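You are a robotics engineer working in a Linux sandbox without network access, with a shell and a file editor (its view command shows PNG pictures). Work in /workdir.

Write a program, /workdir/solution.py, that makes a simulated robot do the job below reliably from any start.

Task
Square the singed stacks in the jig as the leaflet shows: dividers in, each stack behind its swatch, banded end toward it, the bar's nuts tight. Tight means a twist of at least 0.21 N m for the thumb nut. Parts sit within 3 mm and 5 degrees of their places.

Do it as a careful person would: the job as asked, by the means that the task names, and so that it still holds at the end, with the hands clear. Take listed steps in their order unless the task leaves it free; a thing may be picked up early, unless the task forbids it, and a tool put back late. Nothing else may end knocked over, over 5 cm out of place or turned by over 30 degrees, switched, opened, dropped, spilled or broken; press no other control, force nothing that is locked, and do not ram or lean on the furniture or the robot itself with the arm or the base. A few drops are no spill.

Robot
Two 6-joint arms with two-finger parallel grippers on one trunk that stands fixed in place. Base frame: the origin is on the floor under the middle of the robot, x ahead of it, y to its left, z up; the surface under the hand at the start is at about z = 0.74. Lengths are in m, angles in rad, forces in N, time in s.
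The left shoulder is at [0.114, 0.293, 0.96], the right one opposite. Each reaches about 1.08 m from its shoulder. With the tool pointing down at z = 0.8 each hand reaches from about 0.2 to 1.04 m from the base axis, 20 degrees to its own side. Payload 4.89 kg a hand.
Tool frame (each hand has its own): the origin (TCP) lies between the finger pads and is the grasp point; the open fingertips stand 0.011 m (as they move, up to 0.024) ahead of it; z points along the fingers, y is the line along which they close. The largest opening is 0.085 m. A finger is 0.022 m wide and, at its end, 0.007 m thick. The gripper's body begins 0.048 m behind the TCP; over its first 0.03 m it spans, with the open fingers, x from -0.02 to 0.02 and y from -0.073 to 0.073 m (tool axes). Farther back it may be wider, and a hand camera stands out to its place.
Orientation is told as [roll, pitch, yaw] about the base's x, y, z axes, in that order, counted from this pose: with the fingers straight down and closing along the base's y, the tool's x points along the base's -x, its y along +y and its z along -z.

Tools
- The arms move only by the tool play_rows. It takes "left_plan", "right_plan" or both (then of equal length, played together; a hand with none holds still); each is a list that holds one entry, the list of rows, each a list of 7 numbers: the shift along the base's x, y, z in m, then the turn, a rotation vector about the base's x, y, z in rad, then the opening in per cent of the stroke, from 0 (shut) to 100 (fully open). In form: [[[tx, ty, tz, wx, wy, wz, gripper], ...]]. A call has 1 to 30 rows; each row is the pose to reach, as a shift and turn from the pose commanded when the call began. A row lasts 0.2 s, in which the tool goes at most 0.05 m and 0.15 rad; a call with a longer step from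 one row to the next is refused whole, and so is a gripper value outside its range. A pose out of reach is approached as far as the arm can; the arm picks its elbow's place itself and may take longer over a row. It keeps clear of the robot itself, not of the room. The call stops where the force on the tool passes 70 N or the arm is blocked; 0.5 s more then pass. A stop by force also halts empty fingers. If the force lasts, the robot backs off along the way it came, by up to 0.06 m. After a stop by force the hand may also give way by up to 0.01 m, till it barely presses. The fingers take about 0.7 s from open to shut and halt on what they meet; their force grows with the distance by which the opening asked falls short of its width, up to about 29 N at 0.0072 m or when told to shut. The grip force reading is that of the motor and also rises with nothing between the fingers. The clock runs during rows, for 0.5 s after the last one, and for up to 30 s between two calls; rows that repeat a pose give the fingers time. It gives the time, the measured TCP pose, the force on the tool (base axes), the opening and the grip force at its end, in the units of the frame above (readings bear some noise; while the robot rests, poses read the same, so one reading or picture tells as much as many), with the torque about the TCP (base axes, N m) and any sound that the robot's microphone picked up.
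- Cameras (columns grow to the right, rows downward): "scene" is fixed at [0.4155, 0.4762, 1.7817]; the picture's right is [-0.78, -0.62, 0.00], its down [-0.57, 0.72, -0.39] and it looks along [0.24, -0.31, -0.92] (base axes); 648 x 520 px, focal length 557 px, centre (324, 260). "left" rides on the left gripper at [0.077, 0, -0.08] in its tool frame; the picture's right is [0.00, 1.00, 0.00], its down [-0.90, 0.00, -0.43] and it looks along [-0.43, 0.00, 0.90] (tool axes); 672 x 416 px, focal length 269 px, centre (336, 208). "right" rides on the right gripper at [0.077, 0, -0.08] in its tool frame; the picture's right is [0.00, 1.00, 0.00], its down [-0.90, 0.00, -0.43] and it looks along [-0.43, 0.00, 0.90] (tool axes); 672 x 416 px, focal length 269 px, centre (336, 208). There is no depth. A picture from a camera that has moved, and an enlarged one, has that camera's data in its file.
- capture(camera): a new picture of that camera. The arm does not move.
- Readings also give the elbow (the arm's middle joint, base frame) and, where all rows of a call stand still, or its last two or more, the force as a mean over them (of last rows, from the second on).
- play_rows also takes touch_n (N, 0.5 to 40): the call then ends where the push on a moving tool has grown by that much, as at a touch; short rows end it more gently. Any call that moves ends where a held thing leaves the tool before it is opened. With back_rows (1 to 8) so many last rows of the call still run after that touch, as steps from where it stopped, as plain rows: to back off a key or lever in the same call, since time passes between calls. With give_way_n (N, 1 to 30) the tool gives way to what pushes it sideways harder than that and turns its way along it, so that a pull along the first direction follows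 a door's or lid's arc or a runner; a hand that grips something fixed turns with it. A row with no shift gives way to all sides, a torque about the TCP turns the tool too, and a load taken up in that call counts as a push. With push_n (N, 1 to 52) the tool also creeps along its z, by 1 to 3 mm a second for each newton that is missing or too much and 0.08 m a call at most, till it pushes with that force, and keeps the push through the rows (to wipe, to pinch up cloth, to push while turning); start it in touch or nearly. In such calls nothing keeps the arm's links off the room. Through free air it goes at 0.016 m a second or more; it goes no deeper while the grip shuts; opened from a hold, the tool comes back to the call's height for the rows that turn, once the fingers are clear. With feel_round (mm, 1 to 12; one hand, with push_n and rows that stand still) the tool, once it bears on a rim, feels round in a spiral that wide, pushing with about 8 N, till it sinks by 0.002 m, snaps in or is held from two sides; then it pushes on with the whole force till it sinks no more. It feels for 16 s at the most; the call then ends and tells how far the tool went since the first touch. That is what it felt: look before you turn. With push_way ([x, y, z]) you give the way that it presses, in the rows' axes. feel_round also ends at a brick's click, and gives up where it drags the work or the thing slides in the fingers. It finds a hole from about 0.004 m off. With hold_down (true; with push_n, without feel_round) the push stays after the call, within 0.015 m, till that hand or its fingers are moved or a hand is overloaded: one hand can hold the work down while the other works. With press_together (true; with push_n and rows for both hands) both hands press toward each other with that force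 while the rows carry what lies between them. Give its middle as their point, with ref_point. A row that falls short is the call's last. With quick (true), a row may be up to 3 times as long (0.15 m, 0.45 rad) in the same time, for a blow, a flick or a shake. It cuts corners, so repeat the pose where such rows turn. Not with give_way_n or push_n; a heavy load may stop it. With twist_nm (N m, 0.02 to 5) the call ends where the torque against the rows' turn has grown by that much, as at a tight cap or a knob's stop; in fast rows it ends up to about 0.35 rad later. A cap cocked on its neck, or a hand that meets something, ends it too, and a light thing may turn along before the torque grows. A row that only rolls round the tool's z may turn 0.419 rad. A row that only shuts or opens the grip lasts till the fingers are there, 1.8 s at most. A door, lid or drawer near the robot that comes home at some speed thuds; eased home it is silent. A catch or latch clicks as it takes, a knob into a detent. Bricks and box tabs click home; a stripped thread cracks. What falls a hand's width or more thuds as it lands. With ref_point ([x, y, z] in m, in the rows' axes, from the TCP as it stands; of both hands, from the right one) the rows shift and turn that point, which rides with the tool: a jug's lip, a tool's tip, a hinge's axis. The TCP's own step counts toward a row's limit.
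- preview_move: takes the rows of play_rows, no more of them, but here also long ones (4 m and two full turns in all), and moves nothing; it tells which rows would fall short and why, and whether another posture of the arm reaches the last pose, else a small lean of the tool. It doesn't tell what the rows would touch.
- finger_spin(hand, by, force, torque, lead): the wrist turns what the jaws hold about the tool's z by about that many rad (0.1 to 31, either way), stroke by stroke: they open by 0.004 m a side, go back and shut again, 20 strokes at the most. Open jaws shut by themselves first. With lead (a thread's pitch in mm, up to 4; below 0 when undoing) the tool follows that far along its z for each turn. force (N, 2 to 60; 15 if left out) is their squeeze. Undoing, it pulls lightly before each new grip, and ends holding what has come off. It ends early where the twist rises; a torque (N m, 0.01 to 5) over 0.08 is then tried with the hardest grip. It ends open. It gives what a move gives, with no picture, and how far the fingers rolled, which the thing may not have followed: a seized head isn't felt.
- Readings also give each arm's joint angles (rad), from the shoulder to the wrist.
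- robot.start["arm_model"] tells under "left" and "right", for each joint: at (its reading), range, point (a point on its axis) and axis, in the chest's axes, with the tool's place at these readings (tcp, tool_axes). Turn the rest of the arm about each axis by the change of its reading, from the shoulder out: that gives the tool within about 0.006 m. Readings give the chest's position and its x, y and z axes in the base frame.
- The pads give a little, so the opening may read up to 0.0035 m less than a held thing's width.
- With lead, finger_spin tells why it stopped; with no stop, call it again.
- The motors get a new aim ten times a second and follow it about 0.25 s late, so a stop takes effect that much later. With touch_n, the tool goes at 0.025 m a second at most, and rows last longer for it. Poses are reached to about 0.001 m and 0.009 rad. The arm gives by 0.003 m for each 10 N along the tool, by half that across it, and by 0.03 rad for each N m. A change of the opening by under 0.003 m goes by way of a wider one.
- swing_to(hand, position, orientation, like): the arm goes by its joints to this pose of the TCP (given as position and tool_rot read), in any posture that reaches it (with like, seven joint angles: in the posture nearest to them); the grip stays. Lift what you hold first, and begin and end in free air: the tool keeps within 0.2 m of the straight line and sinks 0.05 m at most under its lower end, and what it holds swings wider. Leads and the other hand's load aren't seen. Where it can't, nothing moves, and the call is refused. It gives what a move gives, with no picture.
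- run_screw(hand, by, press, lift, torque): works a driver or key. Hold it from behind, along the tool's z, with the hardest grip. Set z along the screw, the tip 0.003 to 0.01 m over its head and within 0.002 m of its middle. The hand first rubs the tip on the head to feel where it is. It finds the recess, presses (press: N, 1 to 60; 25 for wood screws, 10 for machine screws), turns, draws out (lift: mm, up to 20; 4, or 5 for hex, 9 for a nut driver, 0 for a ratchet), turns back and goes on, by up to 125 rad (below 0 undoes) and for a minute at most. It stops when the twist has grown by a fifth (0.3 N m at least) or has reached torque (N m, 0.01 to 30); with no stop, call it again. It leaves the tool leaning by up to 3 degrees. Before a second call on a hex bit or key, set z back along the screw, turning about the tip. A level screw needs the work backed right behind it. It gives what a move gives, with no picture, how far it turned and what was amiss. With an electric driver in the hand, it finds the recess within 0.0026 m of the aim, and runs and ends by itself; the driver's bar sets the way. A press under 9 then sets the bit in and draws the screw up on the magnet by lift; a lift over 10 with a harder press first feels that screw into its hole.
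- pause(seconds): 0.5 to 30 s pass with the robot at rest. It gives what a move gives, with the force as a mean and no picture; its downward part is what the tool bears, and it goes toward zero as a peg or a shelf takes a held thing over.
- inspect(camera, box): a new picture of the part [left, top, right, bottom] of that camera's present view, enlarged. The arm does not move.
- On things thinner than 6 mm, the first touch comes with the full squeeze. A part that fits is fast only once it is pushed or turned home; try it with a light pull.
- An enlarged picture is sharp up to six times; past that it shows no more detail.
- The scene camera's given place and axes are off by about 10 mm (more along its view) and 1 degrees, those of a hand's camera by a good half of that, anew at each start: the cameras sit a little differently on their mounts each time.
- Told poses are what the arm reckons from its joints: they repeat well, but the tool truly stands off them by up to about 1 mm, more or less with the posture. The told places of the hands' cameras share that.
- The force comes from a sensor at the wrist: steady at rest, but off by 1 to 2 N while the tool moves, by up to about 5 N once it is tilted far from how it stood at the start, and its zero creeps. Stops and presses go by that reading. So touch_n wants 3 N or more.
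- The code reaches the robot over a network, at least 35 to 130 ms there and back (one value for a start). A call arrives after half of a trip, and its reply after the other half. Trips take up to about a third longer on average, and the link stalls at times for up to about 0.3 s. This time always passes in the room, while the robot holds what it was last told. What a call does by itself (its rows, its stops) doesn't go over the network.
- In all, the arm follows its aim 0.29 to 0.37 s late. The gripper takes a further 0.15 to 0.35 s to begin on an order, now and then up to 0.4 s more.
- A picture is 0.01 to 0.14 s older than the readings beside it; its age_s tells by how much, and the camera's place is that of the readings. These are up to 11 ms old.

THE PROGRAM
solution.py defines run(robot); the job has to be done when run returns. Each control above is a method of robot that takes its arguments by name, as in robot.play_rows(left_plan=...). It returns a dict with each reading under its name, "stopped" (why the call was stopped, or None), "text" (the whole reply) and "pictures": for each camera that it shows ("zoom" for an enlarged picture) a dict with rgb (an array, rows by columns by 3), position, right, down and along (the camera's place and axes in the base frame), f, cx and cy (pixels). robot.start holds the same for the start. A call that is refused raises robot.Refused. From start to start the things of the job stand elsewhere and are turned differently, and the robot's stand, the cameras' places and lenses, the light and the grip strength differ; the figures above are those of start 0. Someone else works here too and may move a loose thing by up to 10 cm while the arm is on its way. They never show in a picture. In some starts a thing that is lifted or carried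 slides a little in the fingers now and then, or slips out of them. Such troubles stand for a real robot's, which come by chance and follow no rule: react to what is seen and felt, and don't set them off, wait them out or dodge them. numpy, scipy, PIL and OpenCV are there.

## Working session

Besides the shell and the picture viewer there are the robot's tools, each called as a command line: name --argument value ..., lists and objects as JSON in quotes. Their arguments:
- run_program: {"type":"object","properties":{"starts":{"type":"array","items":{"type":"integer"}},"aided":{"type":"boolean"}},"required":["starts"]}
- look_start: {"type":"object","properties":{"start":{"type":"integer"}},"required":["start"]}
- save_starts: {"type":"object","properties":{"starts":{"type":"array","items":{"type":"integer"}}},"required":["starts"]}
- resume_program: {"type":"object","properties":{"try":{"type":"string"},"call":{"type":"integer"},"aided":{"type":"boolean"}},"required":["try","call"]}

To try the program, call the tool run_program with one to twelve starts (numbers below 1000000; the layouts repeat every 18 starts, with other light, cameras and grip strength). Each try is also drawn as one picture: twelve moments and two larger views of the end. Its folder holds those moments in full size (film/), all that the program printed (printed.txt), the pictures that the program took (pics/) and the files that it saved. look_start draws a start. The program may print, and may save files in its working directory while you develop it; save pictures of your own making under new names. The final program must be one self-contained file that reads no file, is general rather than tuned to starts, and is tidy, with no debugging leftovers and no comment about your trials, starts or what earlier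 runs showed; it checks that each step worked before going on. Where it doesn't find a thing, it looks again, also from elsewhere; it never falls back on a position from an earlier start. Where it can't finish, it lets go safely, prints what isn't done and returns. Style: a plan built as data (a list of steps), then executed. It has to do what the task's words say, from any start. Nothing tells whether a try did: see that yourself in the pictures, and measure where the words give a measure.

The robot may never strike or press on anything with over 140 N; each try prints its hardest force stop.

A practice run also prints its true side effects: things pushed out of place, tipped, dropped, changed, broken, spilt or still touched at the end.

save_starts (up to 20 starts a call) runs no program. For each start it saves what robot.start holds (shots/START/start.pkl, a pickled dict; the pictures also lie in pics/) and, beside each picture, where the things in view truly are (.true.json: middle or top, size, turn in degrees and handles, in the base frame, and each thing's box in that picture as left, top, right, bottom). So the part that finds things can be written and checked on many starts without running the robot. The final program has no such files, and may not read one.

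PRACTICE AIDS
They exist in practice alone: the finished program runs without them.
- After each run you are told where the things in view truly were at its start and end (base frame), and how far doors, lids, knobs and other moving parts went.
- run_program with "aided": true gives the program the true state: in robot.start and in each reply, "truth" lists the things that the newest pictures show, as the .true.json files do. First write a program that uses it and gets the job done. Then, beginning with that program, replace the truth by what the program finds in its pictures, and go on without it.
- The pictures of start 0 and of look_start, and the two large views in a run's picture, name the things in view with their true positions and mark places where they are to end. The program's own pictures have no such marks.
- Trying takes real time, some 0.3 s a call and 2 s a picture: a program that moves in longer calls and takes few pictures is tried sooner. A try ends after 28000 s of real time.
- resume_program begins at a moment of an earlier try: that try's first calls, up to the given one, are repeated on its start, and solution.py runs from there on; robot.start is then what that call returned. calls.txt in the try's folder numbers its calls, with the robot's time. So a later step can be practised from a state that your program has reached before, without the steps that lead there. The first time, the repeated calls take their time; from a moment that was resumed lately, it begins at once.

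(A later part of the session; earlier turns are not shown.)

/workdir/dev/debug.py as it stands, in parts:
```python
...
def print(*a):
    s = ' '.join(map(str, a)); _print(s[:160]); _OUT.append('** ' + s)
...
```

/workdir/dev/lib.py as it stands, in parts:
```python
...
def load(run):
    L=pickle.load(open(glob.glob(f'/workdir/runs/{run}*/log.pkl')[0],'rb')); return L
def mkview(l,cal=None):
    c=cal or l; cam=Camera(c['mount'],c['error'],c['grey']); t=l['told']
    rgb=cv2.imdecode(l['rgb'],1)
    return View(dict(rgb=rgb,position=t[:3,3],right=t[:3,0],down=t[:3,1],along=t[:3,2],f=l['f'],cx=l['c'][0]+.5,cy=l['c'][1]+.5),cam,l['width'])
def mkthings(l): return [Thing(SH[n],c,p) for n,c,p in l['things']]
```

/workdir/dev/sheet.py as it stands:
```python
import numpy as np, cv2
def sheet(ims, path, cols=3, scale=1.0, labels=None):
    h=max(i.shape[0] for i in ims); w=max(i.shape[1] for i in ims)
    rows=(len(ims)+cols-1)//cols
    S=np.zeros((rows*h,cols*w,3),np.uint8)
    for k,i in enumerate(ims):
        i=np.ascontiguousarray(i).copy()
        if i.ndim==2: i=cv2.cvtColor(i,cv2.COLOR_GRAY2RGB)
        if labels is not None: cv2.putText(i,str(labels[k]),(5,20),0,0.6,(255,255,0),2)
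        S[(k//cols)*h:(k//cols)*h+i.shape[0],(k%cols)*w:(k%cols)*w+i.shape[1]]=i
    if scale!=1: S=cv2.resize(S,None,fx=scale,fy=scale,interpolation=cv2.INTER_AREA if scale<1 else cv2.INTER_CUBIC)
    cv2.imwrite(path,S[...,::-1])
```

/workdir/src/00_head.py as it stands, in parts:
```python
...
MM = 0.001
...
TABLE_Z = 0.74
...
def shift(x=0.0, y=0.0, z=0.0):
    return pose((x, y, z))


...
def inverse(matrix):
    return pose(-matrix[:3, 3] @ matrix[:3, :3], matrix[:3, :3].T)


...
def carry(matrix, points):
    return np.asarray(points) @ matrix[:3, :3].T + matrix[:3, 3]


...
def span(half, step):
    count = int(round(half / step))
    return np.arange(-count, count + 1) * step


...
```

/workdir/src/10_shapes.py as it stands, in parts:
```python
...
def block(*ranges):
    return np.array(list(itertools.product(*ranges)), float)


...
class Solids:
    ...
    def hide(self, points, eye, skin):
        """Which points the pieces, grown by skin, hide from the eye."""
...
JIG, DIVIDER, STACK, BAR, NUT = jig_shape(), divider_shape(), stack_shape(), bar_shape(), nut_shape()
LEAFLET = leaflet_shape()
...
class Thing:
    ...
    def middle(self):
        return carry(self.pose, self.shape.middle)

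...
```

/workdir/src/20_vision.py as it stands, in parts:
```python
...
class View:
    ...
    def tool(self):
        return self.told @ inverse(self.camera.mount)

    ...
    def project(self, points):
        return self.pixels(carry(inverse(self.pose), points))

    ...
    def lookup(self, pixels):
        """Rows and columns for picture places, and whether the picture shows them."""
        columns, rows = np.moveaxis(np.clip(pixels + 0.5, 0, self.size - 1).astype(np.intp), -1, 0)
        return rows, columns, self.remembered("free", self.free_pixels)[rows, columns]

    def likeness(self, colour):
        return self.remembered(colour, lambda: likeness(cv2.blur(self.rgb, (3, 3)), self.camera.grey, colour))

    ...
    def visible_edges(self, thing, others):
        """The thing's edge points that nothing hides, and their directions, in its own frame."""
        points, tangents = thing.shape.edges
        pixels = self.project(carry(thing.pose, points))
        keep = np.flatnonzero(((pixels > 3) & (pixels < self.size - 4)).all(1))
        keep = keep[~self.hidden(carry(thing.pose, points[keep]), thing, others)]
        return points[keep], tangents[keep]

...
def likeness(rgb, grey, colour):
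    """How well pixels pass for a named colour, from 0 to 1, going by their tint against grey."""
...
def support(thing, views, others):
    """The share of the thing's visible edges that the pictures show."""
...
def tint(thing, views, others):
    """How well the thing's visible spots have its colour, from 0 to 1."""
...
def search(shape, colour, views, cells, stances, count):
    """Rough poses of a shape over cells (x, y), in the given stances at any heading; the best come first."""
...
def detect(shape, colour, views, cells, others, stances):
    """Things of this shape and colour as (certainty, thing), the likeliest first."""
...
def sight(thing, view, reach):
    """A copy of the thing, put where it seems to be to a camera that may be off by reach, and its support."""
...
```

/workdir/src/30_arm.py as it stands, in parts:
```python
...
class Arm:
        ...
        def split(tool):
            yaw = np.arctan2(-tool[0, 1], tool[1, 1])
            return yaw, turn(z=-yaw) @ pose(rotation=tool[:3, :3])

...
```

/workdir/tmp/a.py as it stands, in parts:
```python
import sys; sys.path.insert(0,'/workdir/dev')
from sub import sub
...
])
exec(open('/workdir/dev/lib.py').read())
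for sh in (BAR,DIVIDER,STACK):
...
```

```bash
cd /workdir && grep -c 'detect' runs/016*/log.txt runs/014*/log.txt | tr '\n' ' '; cat > tmp/m.py <<'E'
import sys,resource; sys.path.insert(0,'/workdir/dev')
def rss(s): print(s, resource.getrusage(0).ru_maxrss//1024, 'MB', round(time.process_time(),1))
exec(open('/workdir/dev/lib.py').read())
rss('import')
L=load('016_start25'); rss('load'); cal=L[12]
views=[mkview(l,cal) for l in L[:11]]; rss('views'); print([v.rgb.shape for v in views[4:6]])
cells=block(span(1.1, 7 * MM), span(1.1, 7 * MM)); cells=cells[np.linalg.norm(cells,axis=1)<1.1]+(0.06,0.42); cells=cells[cells[:,0]>0.2]
stances = [shift(z=TABLE_Z + rise) for rise in span(15 * MM, 15 * MM)]
p=search(JIG,'wooden',[views[2]],cells,stances,1); rss('search jig')
sight(Thing(JIG,'wooden',p[0]),views[2],15*MM); rss('sight')
T=mkthings(cal); c2=cells[np.linalg.norm(cells-T[0].middle[:2],axis=1)<0.56]
for sh,c in((DIVIDER,'red'),(STACK,'grey'),(BAR,'steel'),(LEAFLET,'white')):
    detect(sh,c,views[:5],c2,T[:1],[shift(z=0.741),shift(z=0.7495)]); rss(c)
E
python3 tmp/m.py
cat > tmp/s.py <<'E'
import sys,re; sys.path.insert(0,'/workdir/dev')
exec(open('/workdir/dev/lib.py').read())
import collections
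R=collections.defaultdict(list)
for run in ('016_start25','016_start27','016_start28','016_start31','016_start34','016_start39','014_start22'):
    L=load(run); log=open(glob.glob(f'/workdir/runs/{run}/log.txt')[0]).read().split('\n')
    hov=[int(log[i+2].split()[-1]) for i,l in enumerate(log[:-2]) if 'best_grasp' in l and ' pic ' in log[i+2]]
    for i in hov+[k for k,l in enumerate(L) if l['held']]:
        v=mkview(L[i]); T=mkthings(L[i]); h=L[i]['held']
        if h: T[h].pose=v.tool@L[i]['in_hand']
        for t in (T[:1] if h else T):
            n=len(v.visible_edges(t,T)[0])
            if n<30: continue
            core=carry(t.pose,t.shape.core); r,c,s=v.lookup(v.project(core))
            for o in T:
                if o is not t: s&=~o.shape.solids.hide(carry(inverse(o.pose),core),carry(inverse(o.pose),v.eye),1e-3)
            R[str(t)+(' held' if h else '')].append((support(t,[v],T),tint(t,[v],T),v.likeness(t.colour)[r[s],c[s]].mean() if s.sum()>10 else 1,n))
for k,a in R.items():
    a=np.array(a); print(k,len(a),'sup',np.percentile(a[:,0],[0,2,10,50]),'tint',np.percentile(a[:,1],[0,10,50]),'core',np.percentile(a[:,2],[0,10,50]))
E
python3 tmp/s.py
```

```text
runs/016_start25/log.txt:8 runs/016_start27/log.txt:8 runs/016_start28/log.txt:8 runs/016_start30/log.txt:8 runs/016_start31/log.txt:8 runs/016_start32/log.txt:8 runs/016_start33/log.txt:8 runs/016_start34/log.txt:8 runs/016_start39/log.txt:8 runs/014_start18/log.txt:8 runs/014_start19/log.txt:8 runs/014_start20/log.txt:8 runs/014_start22/log.txt:8 runs/014_start23/log.txt:8 runs/014_start24/log.txt:8 import 83 MB 0.8
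load 100 MB 0.8
views 292 MB 2.2
[(416, 672, 3), (416, 672, 3)]
search jig 687 MB 3.9
sight 687 MB 4.2
red 687 MB 6.6
grey 687 MB 22.4
steel 687 MB 29.5
white 687 MB 33.9
wooden jig 28 sup [0.6  0.68 0.76 0.85] tint [0. 0. 1.] core [0.52 0.64 1.  ]
red divider 46 sup [0.04 0.3  0.56 0.9 ] tint [0. 1. 1.] core [0.79 0.9  0.99]
black stack 12 sup [0.7  0.71 0.76 0.88] tint [0.67 0.99 1.  ] core [0.93 0.93 0.96]
grey stack 14 sup [0.65 0.66 0.7  0.79] tint [0.67 0.93 1.  ] core [0.52 0.64 0.9 ]
blue stack 10 sup [0.61 0.63 0.71 0.83] tint [0.   0.54 0.95] core [0.92 0.93 0.94]
brown stack 15 sup [0.54 0.55 0.58 0.85] tint [0.89 0.9  1.  ] core [0.93 0.93 0.95]
white leaflet 10 sup [0.72 0.74 0.8  0.98] tint [0.23 0.34 0.47] core [0.14 0.3  0.52]
steel bar 19 sup [0.67 0.7  0.84 0.94] tint [1. 1. 1.] core [0.87 0.88 0.99]
brass nut 12 sup [0.7  0.7  0.71 0.84] tint [1. 1. 1.] core [0.88 0.88 0.9 ]
wooden jig held 86 sup [0.65 0.67 0.74 0.85] tint [0.91 1.   1.  ] core [0.2  0.43 0.86]
```

```bash
cd /workdir && cat build.sh && cat src/00_head.py src/10_shapes.py
```

```text
#!/bin/sh
cd /workdir
if [ "$1" = final ]; then cat src/[0-9]*.py > solution.py; else cat src/[0-9]*.py dev/debug.py $1 > solution.py; fi
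python3 -c "import ast;ast.parse(open('solution.py').read())" && wc -l solution.py
"""Squares the singed stacks in the jig: dividers, stacks, clamp bar, thumb nuts.

The left arm does the work. Things are found by matching their shapes to the
edges and colours in its camera's pictures. Poses are 4 x 4 matrices in the
base frame; lengths are in m and angles in rad unless a name says otherwise.
"""
import functools
import itertools
from dataclasses import dataclass, field

import cv2
import numpy as np
from scipy.ndimage import maximum_filter1d
from scipy.spatial import ConvexHull
from scipy.spatial.transform import Rotation

MM = 0.001
DEG = np.pi / 180
TABLE_Z = 0.74
BOARD = 8.5 * MM
UP = np.array([0.0, 0.0, 1.0])


class Setback(Exception):
    """An attempt went wrong in a way that a fresh look and a new attempt may mend."""


class GiveUp(Exception):
    """The job cannot be carried on."""


# ---------------------------------------------------------------- geometry

def pose(position=(0, 0, 0), rotation=None):
    matrix = np.eye(4)
    matrix[:3, 3] = position
    if rotation is not None:
        matrix[:3, :3] = rotation
    return matrix


def shift(x=0.0, y=0.0, z=0.0):
    return pose((x, y, z))


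def turn(x=0.0, y=0.0, z=0.0):
    return pose(rotation=Rotation.from_rotvec([x, y, z]).as_matrix())


def inverse(matrix):
    return pose(-matrix[:3, 3] @ matrix[:3, :3], matrix[:3, :3].T)


def raised(matrix, height):
    """The same pose at this height, unless it is higher already."""
    return shift(z=max(height - matrix[2, 3], 0)) @ matrix


def carry(matrix, points):
    return np.asarray(points) @ matrix[:3, :3].T + matrix[:3, 3]


def rotvec(matrix):
    return Rotation.from_matrix(matrix[:3, :3]).as_rotvec()


def twist(vector):
    """The pose given by a shift (first three numbers) and a rotation vector."""
    return shift(*vector[:3]) @ turn(*vector[3:])


def untwist(matrix):
    return np.r_[matrix[:3, 3], rotvec(matrix)]


def heading(matrix):
    return np.arctan2(matrix[1, 0], matrix[0, 0])


def unit(vectors):
    return vectors / np.maximum(np.linalg.norm(vectors, axis=-1, keepdims=True), 1e-12)


def wrap(angle):
    return (angle + np.pi) % (2 * np.pi) - np.pi


def span(half, step):
    count = int(round(half / step))
    return np.arange(-count, count + 1) * step


POINTING_DOWN = pose(rotation=np.diag([-1.0, 1.0, -1.0]))


# ------------------------------------------------- shapes (drawn up in mm)

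def block(*ranges):
    return np.array(list(itertools.product(*ranges)), float)


def ring(x, y, z, radius, sides=16):
    angles = np.arange(sides) * 2 * np.pi / sides
    radius = radius / np.cos(np.pi / sides) ** 0.67
    return np.c_[x + radius * np.cos(angles), y + radius * np.sin(angles), np.full(sides, z)]


def post(x, y, zs, radius):
    return np.vstack([ring(x, y, z, radius, 8) for z in zs])


def chain(corners):
    return list(zip(corners[:-1], corners[1:]))


def loop(corners):
    return chain([*corners, corners[0]])


def frame(xs, ys, z):
    return loop([(xs[0], ys[0], z), (xs[1], ys[0], z), (xs[1], ys[1], z), (xs[0], ys[1], z)])


def uprights(xs, ys, zs):
    return [((x, y, zs[0]), (x, y, zs[1])) for x in xs for y in ys]


def along(segments, step):
    """Points spread along the segments, and the segments' directions there."""
    points, tangents = [], []
    for start, end in np.array(segments, float):
        count = max(1, int(np.linalg.norm(end - start) / step))
        points.append(start + np.outer((np.arange(count) + 0.5) / count, end - start))
        tangents.append(np.tile(unit(end - start), (count, 1)))
    return np.vstack(points) * MM, np.vstack(tangents)


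def skin(clouds, step):
    """Points about a step apart on the hulls of the clouds."""
    points = []
    for cloud in clouds:
        for triangle in cloud[ConvexHull(cloud).simplices]:
            count = int(1.5 * np.linalg.norm(triangle - np.roll(triangle, 1, 0), axis=1).max() / step) + 1
            shares = np.indices((count + 1, count + 1)).reshape(2, -1).T / count
            shares = shares[shares.sum(1) < 1.0001]
            points.append(np.c_[shares, 1 - shares.sum(1)] @ triangle)
    points = np.vstack(clouds + points)
    return points[np.unique(np.floor(points / step), axis=0, return_index=True)[1]] * MM


class Solids:
    """Convex pieces, for telling what they hide and how near a point comes to them."""

    def __init__(self, clouds):
        self.clouds, self.corners = [cloud * MM for cloud in clouds], np.vstack(clouds) * MM
        faces = [np.unique(ConvexHull(cloud * MM).equations.round(7), axis=0) for cloud in clouds]
        most = max(map(len, faces))
        self.planes = np.array([np.resize(face, (most, 4)) for face in faces], np.float32)

    def heights(self, points):
        points = np.asarray(points, np.float32)
        return np.tensordot(points, self.planes[..., :3], (-1, -1)) + self.planes[..., 3]

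    def distance(self, points):
        return self.heights(points).max(-1).min(-1)

    def hide(self, points, eye, skin):
        """Which points the pieces, grown by skin, hide from the eye."""
        near, far = self.heights(points) - skin, self.heights(eye) - skin
        with np.errstate(all="ignore"):
            cut = near / (near - far)
        enter = np.where((near > 0) & (far <= 0), cut, 0).max(-1)
        leave = np.where((near <= 0) & (far > 0), cut, 1).min(-1)
        return ((enter < leave) & ~((near > 0) & (far > 0)).any(-1)).any(-1)


class Shape:
    """Solid pieces, the edges that show from above, further edges, and coloured spots."""

    def __init__(self, name, clouds, top_edges, other_edges, spots, step, period=360):
        self.name, self.period = name, period
        self.solids, self.skin = Solids(clouds), skin(clouds, 3 * step)
        self.edges = along(top_edges + other_edges, step)
        self.outline = along(top_edges, 4 * step)
        self.spots = np.array(spots, float) * MM
        self.low, self.high = self.solids.corners.min(0), self.solids.corners.max(0)
        self.middle = (self.low + self.high) / 2
        lattice = block(*np.linspace(self.low, self.high, 9)[1:-1].T)
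        self.core = np.vstack([lattice[self.solids.distance(lattice) < 0], self.spots - (0, 0, 3 * MM)])


PITCH, SLOT, FLOOR, WALL, SHOULDER, STUD_TIP = 52.45, 16.95, 12.4, 55.4, 120.0, 150.0
BAYS = [-1.5 * PITCH, -0.5 * PITCH, 0.5 * PITCH, 1.5 * PITCH]
SLOTS = [-PITCH, 0.0, PITCH]
STUDS = [(-123.0, -4.0), (123.0, -4.0)]


def jig_shape():
    """x runs from stud to stud, the swatches are on the -y wall, z = 0 is the table."""
    base, brim = ((-136.8, 136.8), (-103, 103)), WALL - 2
    clouds = [block(*base, (0, FLOOR))]
    top = [edge for edge in frame(*base, FLOOR) if edge[0][0] == edge[1][0]]
    other = [edge for edge in frame(*base, FLOOR) if edge not in top]
    spots = [(x, y, FLOOR) for x in (-50, 0, 50) for y in (-40, 0, 40)]
    for side in (-1, 1):
        clouds.append(block((side * 96.4, side * 108.4), (-103, 103), (FLOOR, brim)))
        top += [((side * 96.4, -90, brim), (side * 96.4, 90, brim)),
                ((side * 106.4, -100, WALL), (side * 106.4, 100, WALL))]
        spots += [(side * 102, y, WALL) for y in (-80, -40, 40, 80)]
        for bay in BAYS:
            xs, ys = (bay - (PITCH - SLOT) / 2, bay + (PITCH - SLOT) / 2), (side * 91, side * 103)
            clouds.append(block(xs, ys, (FLOOR, brim)))
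            other += uprights([x for x in xs if abs(x) < 90], ys, (FLOOR, brim))
            if side > 0:
                top += [edge for edge in frame(xs, ys, brim) if abs(edge[0][0] + edge[1][0]) < 180]
                spots.append((bay, 97, WALL))
    for bay in BAYS:
        top += frame((bay - 14.05, bay + 14.05), (-101, -93), WALL + 0.2)
        other += loop([(bay + x, -103.8, z) for x, z in ((-14, 21.4), (14, 21.4), (14, 51.1), (-14, 51.1))])
    for x, y in STUDS:
        clouds += [post(x, y, (FLOOR, SHOULDER), 7.8), post(x, y, (SHOULDER, STUD_TIP - 1), 4)]
        top += loop(ring(x, y, SHOULDER, 8, 8))
        other += loop(ring(x, y, STUD_TIP, 3, 8))
    return Shape("jig", clouds, top, other, spots, 3)


def divider_shape():
    """x is the thickness, y the length, z = 0 the foot."""
    xs, ys = (-8, 8), (-103, 103)
    return Shape("divider", [block(xs, ys, (0, 69.8))], frame(xs, ys, 69.8),
                 frame(xs, ys, 0) + uprights(xs, ys, (0, 69.8)),
                 [(0, y, 69.8) for y in range(-96, 97, 16)], 2.5, 180)


STACK_SIDE = [(-83.2, 0), (-88.9, 83.8), (-60.5, 89.7), (-32.6, 103.5), (-2.9, 105.7), (55.9, 75.8), (87.9, 29.9),
              (88.9, 15.9), (61.1, 0), (30.7, 19.6), (2.0, 21.8), (-26.8, 18.8), (-55.2, 11.8)]


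def stack_shape():
    """x is the thickness, y the length with the band toward -y, z = 0 the feet."""
    half = 16.05
    pieces = [(0, 1, 2, 12), (12, 2, 3, 11), (11, 3, 4, 10), (10, 4, 5, 9), (9, 5, 6, 7, 8)]
    clouds = [np.array([(x, *STACK_SIDE[i]) for x in (-half, half) for i in piece]) for piece in pieces]
    top, other = [], []
    for x in (-half, half):
        corners = [(x, *corner) for corner in STACK_SIDE]
        top += chain(corners[1:7])
        other += chain(corners[6:] + corners[:2])
    across = [((-half, *corner), (half, *corner)) for corner in STACK_SIDE]
    spots = along(chain([(0, *corner) for corner in STACK_SIDE[3:7]]) + [((0, -85, 84), (0, -62, 89))], 10)[0]
    return Shape("stack", clouds, top + [across[1], across[6]], other + [across[i] for i in (0, 5, 7)],
                 spots / MM, 2.5)


def bar_shape():
    """x is the width, y the length, z = 0 the underside."""
    top = [((x, -131, 14), (x, 131, 14)) for x in (-13.95, 13.95)]
    top += [((-9, y, 14), (9, y, 14)) for y in (-136.85, 136.85)]
    top += loop(ring(0, -123, 14, 5.1, 12)) + loop(ring(0, 123, 14, 5.1, 12))
    return Shape("bar", [block((-14, 14), (-137, 137), (0, 14))], top, [],
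                 [(0, y, 14) for y in range(-110, 111, 20)], 3, 180)


def nut_shape():
    return Shape("nut", [post(0, 0, (0, 16.5), 14.5)], loop(ring(0, 0, 16.5, 14, 24)) + loop(ring(0, 0, 16.5, 4.3, 10)),
                 [], ring(0, 0, 16.5, 9, 8), 3, 1)


def leaflet_shape():
    """A card that leans back from its foot at -y."""
    def on_face(x, part):
        return x, -96.5 + 133.5 * part, 265 * part

    face = [on_face(-210, 0), on_face(210, 0), on_face(210, 1), on_face(-210, 1)]
    return Shape("leaflet", [np.array(face + [(-210, 96.5, 0), (210, 96.5, 0)])],
                 chain([on_face(-210, 0.6), *face[:2], on_face(210, 0.6)]),
                 chain([on_face(210, 0.6), *face[2:], on_face(-210, 0.6)]),
                 [on_face(x, part) for x in range(-200, 201, 50) for part in (0.02, 0.43)], 6)


JIG, DIVIDER, STACK, BAR, NUT = jig_shape(), divider_shape(), stack_shape(), bar_shape(), nut_shape()
LEAFLET = leaflet_shape()


def finger_reach(opening):
    """How far the fingertips stand ahead of the TCP at this opening."""
    return np.interp(opening, [0, 0.018, 0.035, 0.051, 0.07, 0.085], [24, 23.7, 22.8, 20.7, 16.2, 10.8]) * MM


def finger_pieces(opening):
    """Pads, finger backs, knuckles and links in the tool's frame, in mm."""
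    inner, tip = opening / MM / 2, finger_reach(opening) / MM
    elbow = np.interp(opening, [0.018, 0.085], [-69, -89])
    clouds = []
    for side in (-1, 1):
        outlines = [(11, [(inner, tip), (inner + 8, tip), (inner, tip - 38), (inner + 8, tip - 38)]),
                    (7.5, [(inner + 8, tip - 6), (inner + 14.5, tip - 6), (inner + 8, tip - 42), (inner + 14.5, tip - 42)]),
                    (14, [(inner + 2, tip - 38), (inner + 14.5, tip - 39), (inner + 31, tip - 45), (inner + 33, tip - 52),
                          (68, elbow), (62, elbow - 7), (20, -85), (inner + 1, tip - 48)])]
        clouds += [np.array([(x, side * y, z) for x in (-half, half) for y, z in outline]) for half, outline in outlines]
    return clouds


PALM = block((-19, 19), (-32, 32), (-85, -49))
HAND_BODY = skin([PALM, post(0, 0, (-85, -150), 39), post(0, 0, (-150, -220), 47),
                  block((30, 97), (-24, 24), (-120, -100)), block((60, 97), (-24, 24), (-120, -76)),
                  block((-58, -30), (-20, 20), (-123, -84))], 7)
JOINT_BALL = skin([np.vstack([ring(0, 0, -60 * np.sin(angle), 60 * np.cos(angle)) for angle in (0, 0.5, 1, 1.45)])], 20)


@functools.lru_cache
def hand_points(*openings_mm):
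    """Points on the hand, in the tool's frame, with the fingers at each of these openings."""
    return np.vstack([skin(finger_pieces(opening * MM), 4) for opening in openings_mm] + [HAND_BODY])


@dataclass(eq=False)
class Thing:
    shape: Shape
    colour: str
    pose: np.ndarray
    seat: np.ndarray = None

    def __str__(self):
        return f"{self.colour} {self.shape.name}"

    @property
    def middle(self):
        return carry(self.pose, self.shape.middle)

    @property
    def corners(self):
        return carry(self.pose, self.shape.solids.corners)
```

```bash
cd /workdir && cat src/20_vision.py
```

```text
# ------------------------------------------------------------------ vision

def camera_pose(picture):
    axes = np.array([picture["right"], picture["down"], picture["along"]]).T
    return pose(picture["position"], Rotation.from_matrix(axes).as_matrix())


@dataclass
class Camera:
    """The hand camera's told place on the tool, how far it truly is from there, and its idea of grey."""
    mount: np.ndarray
    error: np.ndarray = field(default_factory=pose)
    grey: np.ndarray = field(default_factory=lambda: np.full(3, 120.0))


class View:
    """One picture, with its edges sorted by direction."""

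    DIRECTIONS = 12

    def __init__(self, picture, camera, opening):
        self.camera, self.told = camera, camera_pose(picture)
        self.focal, self.centre = picture["f"], np.array([picture["cx"], picture["cy"]]) - 0.5
        self.rgb = np.asarray(picture["rgb"], np.float32)
        self.size = np.array(self.rgb.shape[1::-1])
        self.hand = Solids(finger_pieces(opening + 3 * MM) + [PALM])
        tones = np.log(self.rgb + 25)
        self.tones = cv2.GaussianBlur(tones, (0, 0), 0.7)
        self.gaps, self.grain = self.edge_gaps(cv2.GaussianBlur(tones, (0, 0), 1.0))
        self.cache = {}

    @classmethod
    def edge_gaps(cls, tones):
        """For each direction, every pixel's distance to the nearest edge that runs that way."""
        dx, dy = (cv2.Sobel(tones, cv2.CV_32F, *order) / 8 for order in ((1, 0), (0, 1)))
        channel = (dx ** 2 + dy ** 2).argmax(2)[..., None]
        dx, dy = (np.take_along_axis(slope, channel, 2)[..., 0] for slope in (dx, dy))
        grain = float(np.percentile(np.hypot(dx, dy), 30))
        level = max(0.012, 2.6 * grain) * 4000
        edges = cv2.Canny(np.int16(dx * 4000), np.int16(dy * 4000), level, 1.6 * level, L2gradient=True) > 0
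        runs = np.arctan2(dx, -dy)
        gaps = [cv2.distanceTransform(np.uint8(~(edges & (np.cos(2 * (runs - way)) > np.cos(40 * DEG)))), cv2.DIST_L2, 3)
                for way in np.arange(cls.DIRECTIONS) * np.pi / cls.DIRECTIONS]
        return np.minimum(gaps, 250).astype(np.float16), grain

    @property
    def pose(self):
        return self.told @ self.camera.error

    @property
    def eye(self):
        return self.pose[:3, 3]

    @property
    def tool(self):
        return self.told @ inverse(self.camera.mount)

    def pixels(self, seen):
        """Picture places of points given in the camera's frame."""
        return seen[..., :2] / np.maximum(seen[..., 2:], 0.005) * self.focal + self.centre

    def project(self, points):
        return self.pixels(carry(inverse(self.pose), points))

    def on_plane(self, pixels, height):
        rays = np.c_[(pixels - self.centre) / self.focal, np.ones(len(pixels))] @ self.pose[:3, :3].T
        return self.eye + rays * (height - self.eye[2]) / np.minimum(rays[:, 2:], -1e-3)

    def remembered(self, name, make):
        key = name, self.camera.error.tobytes(), self.camera.grey.tobytes()
        if key not in self.cache:
            self.cache[key] = make()
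        return self.cache[key]

    def free_pixels(self):
        """The picture without its border and without the fingers."""
        free = np.zeros(self.rgb.shape[:2], np.uint8)
        free[4:-4, 4:-4] = 1
        for cloud in self.hand.clouds:
            cv2.fillConvexPoly(free, cv2.convexHull(np.int32(self.project(carry(self.tool, cloud)))), 0)
        return free > 0

    def lookup(self, pixels):
        """Rows and columns for picture places, and whether the picture shows them."""
        columns, rows = np.moveaxis(np.clip(pixels + 0.5, 0, self.size - 1).astype(np.intp), -1, 0)
        return rows, columns, self.remembered("free", self.free_pixels)[rows, columns]

    def likeness(self, colour):
        return self.remembered(colour, lambda: likeness(cv2.blur(self.rgb, (3, 3)), self.camera.grey, colour))

    def edge_misses(self, seen, tangents):
        """How far edge points (camera frame) lie from like edges in the picture: in px, in m, and if shown."""
        rows, columns, shown = self.lookup(self.pixels(seen))
        runs = tangents[..., :2] * seen[..., 2:] - seen[..., :2] * tangents[..., 2:]
        way = np.rint(np.arctan2(runs[..., 1], runs[..., 0]) * self.DIRECTIONS / np.pi).astype(np.intp)
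        gaps = self.gaps[way % self.DIRECTIONS, rows, columns].astype(np.float32)
        return gaps, gaps * seen[..., 2] / self.focal, shown

    def hidden(self, points, thing, others):
        """Which of a thing's points (base frame) it hides itself or others hide."""
        hidden = np.zeros(len(points), bool)
        screens = [(thing.shape.solids, thing.pose, -0.5 * MM), (self.hand, self.tool, 1 * MM)]
        for solids, place, grown in screens + [(other.shape.solids, other.pose, 1 * MM) for other in others if other is not thing]:
            local = inverse(place)
            hidden[~hidden] = solids.hide(carry(local, points[~hidden]), carry(local, self.eye), grown)
        return hidden

    def visible_edges(self, thing, others):
        """The thing's edge points that nothing hides, and their directions, in its own frame."""
        points, tangents = thing.shape.edges
        pixels = self.project(carry(thing.pose, points))
        keep = np.flatnonzero(((pixels > 3) & (pixels < self.size - 4)).all(1))
        keep = keep[~self.hidden(carry(thing.pose, points[keep]), thing, others)]
        return points[keep], tangents[keep]

    def contrasts(self, place, points, tangents, steps):
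        """For edge points: their pixels, their normals, and the picture's contrast at steps (px) along those."""
        pixels = self.project(carry(place, points))
        runs = unit(self.project(carry(place, points + 1e-4 * tangents)) - pixels)
        normals = np.c_[-runs[:, 1], runs[:, 0]]
        grid = (pixels[:, None, None] + steps[:, None, None] * normals[:, None, None]
                + np.arange(-2, 3)[:, None] * runs[:, None, None]).reshape(len(points), -1, 2).astype(np.float32)
        profiles = cv2.remap(self.tones, grid[..., 0], grid[..., 1], cv2.INTER_CUBIC, borderMode=cv2.BORDER_REPLICATE)
        profiles = np.exp(profiles.reshape(len(points), len(steps), 5, 3).mean(2))
        return pixels, normals, np.linalg.norm((profiles[:, 2:] - profiles[:, :-2]) / profiles.mean(1, keepdims=True), axis=2)

    def match_edges(self, place, points, tangents, radius):
        """Finds the picture's edge within radius of each point: the points, their pixels, the normals there."""
        radii = np.clip(radius * self.focal / carry(inverse(self.pose) @ place, points)[:, 2], 1.5, 14)
        steps = span(np.ceil(radii.max()) + 1.5, 0.5)
        pixels, normals, slopes = self.contrasts(place, points, tangents, steps)
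        before, peak, after = slopes[:, :-2], slopes[:, 1:-1], slopes[:, 2:]
        floor = max(0.014, 2 * self.grain)
        merit = ((peak >= before) & (peak > after) & (peak > floor)) * np.sqrt(np.minimum(peak, 0.2))
        merit = merit * np.exp(-(steps[2:-2] / radii[:, None]) ** 2) * (np.abs(steps[2:-2]) <= radii[:, None])
        best = np.arange(len(points)), merit.argmax(1)
        offsets = steps[2:-2][best[1]] + 0.25 * (before - after)[best] / np.minimum((before - 2 * peak + after)[best], -1e-9)
        found = merit[best] > 0
        return points[found], (pixels + offsets[:, None] * normals)[found], normals[found]


def likeness(rgb, grey, colour):
    """How well pixels pass for a named colour, from 0 to 1, going by their tint against grey."""
    red, green, blue = np.moveaxis(np.log((rgb + 6) / (grey + 6)), -1, 0)
    features = red - green, green - blue, (red + green + blue) / 3
    outside = [np.maximum(low - value, value - high) / soft
               for value, (low, high), soft in zip(features, COLOURS[colour], (0.08, 0.08, 0.2))]
    return np.clip(1 - np.max(outside, 0), 0, 1).astype(np.float32)


# Ranges of log(red / green), log(green / blue) and log brightness.
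COLOURS = {
    "red": ((0.55, 2.0), (-0.2, 0.4), (-2.0, 0.5)),
    "blue": ((-1.0, -0.15), (-1.3, -0.3), (-2.0, 0.5)),
    "brown": ((0.3, 0.6), (0.15, 0.6), (-1.8, -0.2)),
    "black": ((-0.15, 0.12), (-0.2, 0.12), (-3.0, -0.75)),
    "grey": ((-0.08, 0.1), (-0.15, 0.08), (-0.5, 0.8)),
    "steel": ((-0.08, 0.1), (-0.15, 0.1), (-0.6, 1.2)),
    "brass": ((-0.05, 0.5), (0.55, 2.5), (-1.5, 1.2)),
    "wooden": ((0.15, 0.4), (0.22, 0.7), (-0.7, 0.7)),
    "green": ((-0.7, -0.15), (0.0, 0.4), (-1.0, 0.5)),
    "white": ((-0.05, 0.18), (-0.05, 0.25), (0.3, 1.5)),
}


def grey_of(views):
    """What grey looks like to a camera: the middle of the pixels with little tint."""
    pixels = np.concatenate([view.rgb[view.free_pixels()][::17] for view in views])
    tint = np.zeros(2)
    for limit in (0.3, 0.15, 0.08):
        tints = np.diff(np.log(pixels + 6), axis=1)
        plain = (np.abs(tints - tint).max(1) < limit) & (pixels.sum(1) > 100)
        tint = np.median(tints[plain], 0)
    return np.median(pixels[plain], 0)


def edge_rows(view, place, points, pixels, normals):
    """Misses in px, and how they change as the thing (own frame) or the camera (own frame) moves."""
    relative = inverse(view.pose) @ place
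    seen = carry(relative, points)
    misses = ((pixels - view.pixels(seen)) * normals).sum(1)
    pull = np.c_[normals, -(normals * seen[:, :2]).sum(1) / seen[:, 2]] * view.focal / seen[:, 2:]
    own = pull @ relative[:3, :3]
    return misses, np.c_[own, np.cross(points, own)], -np.c_[pull, np.cross(seen, pull)]


def solve(misses, slopes, scale, prior_misses, prior_slopes):
    """One robust least-squares step, held by a prior."""
    weights = EDGE_WEIGHT / (1 + (misses / scale) ** 2)
    return np.linalg.solve(slopes.T @ (slopes * weights[:, None]) + prior_slopes.T @ prior_slopes,
                           slopes.T @ (misses * weights) + prior_slopes.T @ prior_misses)


EDGE_WEIGHT = 0.5


def freedom(x, y, z, about_x, about_y, about_z):
    """How far a thing may be from where it is expected, in its own frame: mm, then degrees."""
    return np.array([x * MM, y * MM, z * MM, about_x * DEG, about_y * DEG, about_z * DEG])


STANDING = freedom(20, 20, 1.0, 0.3, 0.3, 10)
FREE = freedom(20, 20, 10, 6, 6, 10)


def fit(thing, views, others, leeway=STANDING, expected=None, radii=(3, 1.6, 0.9)):
    """Moves the thing's pose onto the edges in the views. Returns the share of its edges that they show."""
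    expected = thing.pose if expected is None else expected
    for radius in radii:
        visible = [(view, *view.visible_edges(thing, others)) for view in views]
        visible = [entry for entry in visible if len(entry[1]) >= 6]
        if not visible:
            return 0.0
        for _ in range(2):
            matches = [(view, view.match_edges(thing.pose, *edges, radius * MM)) for view, *edges in visible]
            for _ in range(3):
                misses, slopes, _ = map(np.concatenate, zip(*(edge_rows(view, thing.pose, *match) for view, match in matches)))
                step = solve(misses, slopes, 0.2 + 0.4 * radius, -untwist(inverse(expected) @ thing.pose) / leeway,
                             np.diag(1 / leeway))
                thing.pose = thing.pose @ twist(step)
    return support(thing, views, others)


def edge_weights(shape, points, tangents):
    """Weights by which the few points on a thing's ends count about as much as the many on its sides."""
    sides = (np.abs(tangents[:, 1]) > 0.5) & (np.abs(points[:, 1]) < 0.85 * shape.high[1])
    return np.where(sides, 1, np.clip(sides.sum() / max((~sides).sum(), 1), 1, 4)).astype(np.float32)


def support(thing, views, others):
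    """The share of the thing's visible edges that the pictures show."""
    hits = total = 0
    for view in views:
        points, tangents = view.visible_edges(thing, others)
        relative = inverse(view.pose) @ thing.pose
        in_pixels, in_metres, _ = view.edge_misses(carry(relative, points), tangents @ relative[:3, :3].T)
        weights = edge_weights(thing.shape, points, tangents)
        hits, total = hits + weights @ ((in_pixels < 1.2) | (in_metres < 0.7 * MM)), total + weights.sum()
    return float(hits / max(total, 15))


def crispness(thing, views, others):
    """How strong the pictures' contrast is right on the thing's visible edges, from 0 to 1."""
    strength = total = 0
    for view in views:
        points, tangents = view.visible_edges(thing, others)
        if len(points):
            slopes = view.contrasts(thing.pose, points, tangents, span(0.5, 0.5))[2][:, 0]
            weights = edge_weights(thing.shape, points, tangents)
            strength, total = strength + weights @ np.sqrt(np.minimum(slopes / 0.25, 1)), total + weights.sum()
    return float(strength / max(total, 15))


def best_fit(thing, views, others, starts, leeway):
    """Fits the thing from each of several starts and keeps the crispest result. Returns its support."""
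    expected, results = thing.pose, []
    for start in [expected, *starts]:
        thing.pose = start
        share = fit(thing, views, others, leeway, expected, radii=(4, 2, 1, 0.6))
        strayed = np.linalg.norm(thing.corners - carry(expected, thing.shape.solids.corners), axis=1).mean()
        results.append((crispness(thing, views, others) - 0.03 * min(strayed / (3 * MM), 1), share, thing.pose))
    _, share, thing.pose = max(results, key=lambda result: result[0])
    return share


def tint(thing, views, others):
    """How well the thing's visible spots have its colour, from 0 to 1."""
    spots, marks = carry(thing.pose, thing.shape.spots), []
    for view in views:
        rows, columns, shown = view.lookup(view.project(spots))
        shown &= ~view.hidden(spots, thing, others)
        marks.append(view.likeness(thing.colour)[rows[shown], columns[shown]])
    marks = np.concatenate(marks)
    return float(marks.sum() / max(len(marks), 1))


def rate(thing, places, view, edges, slack):
    """How well each of many poses of a thing agrees with a view's edges and colours, from 0 to 1."""
    points, tangents, spots = (np.float32(values) for values in (*edges, thing.shape.spots))
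    relative = np.float32(inverse(view.pose) @ places)
    axes, origins = relative[:, :3, :3].transpose(0, 2, 1), relative[:, None, :3, 3]
    _, misses, shown = view.edge_misses(points @ axes + origins, tangents @ axes)
    rows, columns, spotted = view.lookup(view.pixels(spots @ axes + origins))
    weights = edge_weights(thing.shape, points, tangents)
    on_edges = (np.clip(1 - misses / slack, 0, 1) * shown) @ weights / np.maximum(shown @ weights, 0.7 * weights.sum())
    in_colour = (view.likeness(thing.colour)[rows, columns] * spotted).sum(1) / np.maximum(spotted.sum(1), 1)
    return on_edges * (0.2 + 0.8 * in_colour)


def nudges(x=0, y=0, z=0, about_x=0, about_y=0, about_z=0):
    """All poses on a grid of shifts along and turns about the axes."""
    grid = block(*(np.atleast_1d(values) for values in (x, y, z, about_x, about_y, about_z)))
    places = np.tile(np.eye(4), (len(grid), 1, 1))
    places[:, :3, 3], places[:, :3, :3] = grid[:, :3], Rotation.from_rotvec(grid[:, 3:]).as_matrix()
    return places


def snap(thing, views, others, places, slack):
    """Gives the thing the one among nearby poses that its visible edges agree with best."""
    scores = np.zeros(len(places))
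    for view in views:
        points, tangents = view.visible_edges(thing, others)
        stride = 1 + len(points) // 120
        if len(points) >= 6:
            scores += len(points) * rate(thing, places, view, (points[::stride], tangents[::stride]), slack)
    if scores.any():
        thing.pose = places[scores.argmax()]


def level_tries(thing, step, count, heights=0):
    """Poses round a thing's own: shifted on the level, and turned by as much at its ends."""
    angle = 0 if thing.shape is NUT else span(count * step, step) / thing.shape.high[:2].max()
    tries = nudges(span(count * step, step), span(count * step, step), heights, about_z=angle)
    return shift(*thing.pose[:3, 3]) @ tries @ pose(rotation=thing.pose[:3, :3])


def search(shape, colour, views, cells, stances, count):
    """Rough poses of a shape over cells (x, y), in the given stances at any heading; the best come first."""
    def scores_of(tries, stride):
        edges = [values[::stride] for values in shape.outline]
        return np.sort([rate(Thing(shape, colour, None), tries, view, edges, 9 * MM) for view in views], 0)[-2:].mean(0)

    places = []
    for stance in stances:
        crown, votes = np.c_[cells, np.full(len(cells), carry(stance, shape.spots)[:, 2].mean())], []
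        for view in views:
            rows, columns, shown = view.lookup(view.project(crown))
            votes.append(cv2.dilate(view.likeness(colour), np.ones((7, 7)))[rows, columns] * shown)
        spots = np.tile(np.eye(4), (len(cells), 1, 1))
        spots[:, :2, 3] = cells
        spots = spots[np.sort(votes, 0)[-2:].min(0) > 0.5]
        for angle in np.arange(0, shape.period, 6) * DEG:
            tries = spots @ turn(z=angle) @ stance
            if len(tries) > 200:
                tries = tries[np.argsort(-scores_of(tries, len(shape.outline[0]) // 9))[:200]]
            places.append(tries)
    places, found = np.concatenate(places), []
    scores = scores_of(places, 1) if len(places) else np.zeros(1)
    while len(found) < count and scores.max() > 0.15:
        found.append(places[scores.argmax()])
        near = np.linalg.norm(places[:, :3, 3] - found[-1][:3, 3], axis=1) < 20 * MM
        aligned = (places[:, :3, :3] * found[-1][:3, :3]).sum((1, 2)) > 2.85
        scores[near & (aligned | (shape is NUT))] = 0
    return found


def overlaps(thing, others):
    core = carry(thing.pose, thing.shape.core)
    return any((other.shape.solids.distance(carry(inverse(other.pose), core)) < 0).mean() > 0.1
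               for other in others if other is not thing)


def settle(thing, views, others, reach):
    """Fits a thing that lies within reach of where it is believed. Returns how certain it is there."""
    stance = pose(rotation=thing.pose[:3, :3])
    snap(thing, views, others, level_tries(thing, reach / 3, 3), reach / 1.5)
    snap(thing, views, others, level_tries(thing, reach / 8, 2, span(4 * MM, 4 * MM)), 3 * MM)
    share = fit(thing, views, others, FREE)
    tilt = np.cross(thing.pose[:3, :3] @ stance[2, :3], UP)
    if np.linalg.norm(tilt) < 1.7 * DEG or thing.shape is NUT:
        thing.pose = shift(*thing.middle) @ turn(*tilt) @ shift(*-thing.middle) @ thing.pose
        share = fit(thing, views, others, STANDING, radii=(0.9,))
    return share * tint(thing, views, others)


def detect(shape, colour, views, cells, others, stances):
    """Things of this shape and colour as (certainty, thing), the likeliest first."""
    found = []
    for place in search(shape, colour, views, cells, stances, 8):
        for half_turn in range(1 + (shape.period == 360)):
            thing = Thing(shape, colour, shift(*place[:3, 3]) @ turn(z=half_turn * np.pi) @ pose(rotation=place[:3, :3]))
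            if not overlaps(thing, others):
                found.append((settle(thing, views, others, 15 * MM), thing))
    return sorted(found, key=lambda entry: -entry[0])


def sight(thing, view, reach):
    """A copy of the thing, put where it seems to be to a camera that may be off by reach, and its support."""
    copy, away = Thing(thing.shape, thing.colour, thing.pose), unit(thing.middle - view.eye)
    for step in (reach / 4, reach / 12):
        tries = level_tries(copy, step, 4)
        snap(copy, [view], [], np.concatenate([shift(*away * depth) @ tries for depth in span(4 * step, 2 * step)]),
             max(2 * step, 3 * MM))
    return copy, fit(copy, [view], [], freedom(20, 20, 20, 1.5, 1.5, 10))


def calibrate(jig, views):
    """Finds the camera's error from views of the jig from many sides. Returns each view's support."""
    camera = views[0].camera
    leeway = np.r_[freedom(50, 50, 5, 0.3, 0.3, 30), freedom(10, 10, 20, 1.5, 1.5, 1.5)]
    for reach in (25 * MM, 10 * MM, 5 * MM):
        sightings = [(view, *sight(jig, view, reach)) for view in views]
        matches = [(view, view.match_edges(copy.pose, *view.visible_edges(copy, []), 0.9 * MM))
                   for view, copy, share in sightings if share > 0.5]
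        if len(matches) < 3:
            break
        level = shift(*jig.pose[:2, 3], TABLE_Z) @ turn(z=heading(jig.pose))
        for scale in (20, 8, 3, 1.5, 1, 1, 1):
            rows = [edge_rows(view, jig.pose, *match) for view, match in matches]
            misses, of_jig, of_camera = map(np.concatenate, zip(*rows))
            step = solve(misses, np.c_[of_jig, of_camera], scale,
                         -np.r_[untwist(inverse(level) @ jig.pose), untwist(camera.error)] / leeway, np.diag(1 / leeway))
            jig.pose, camera.error = jig.pose @ twist(step[:6]), camera.error @ twist(step[6:])
    return np.array([support(jig, [view], []) for view in views])
```

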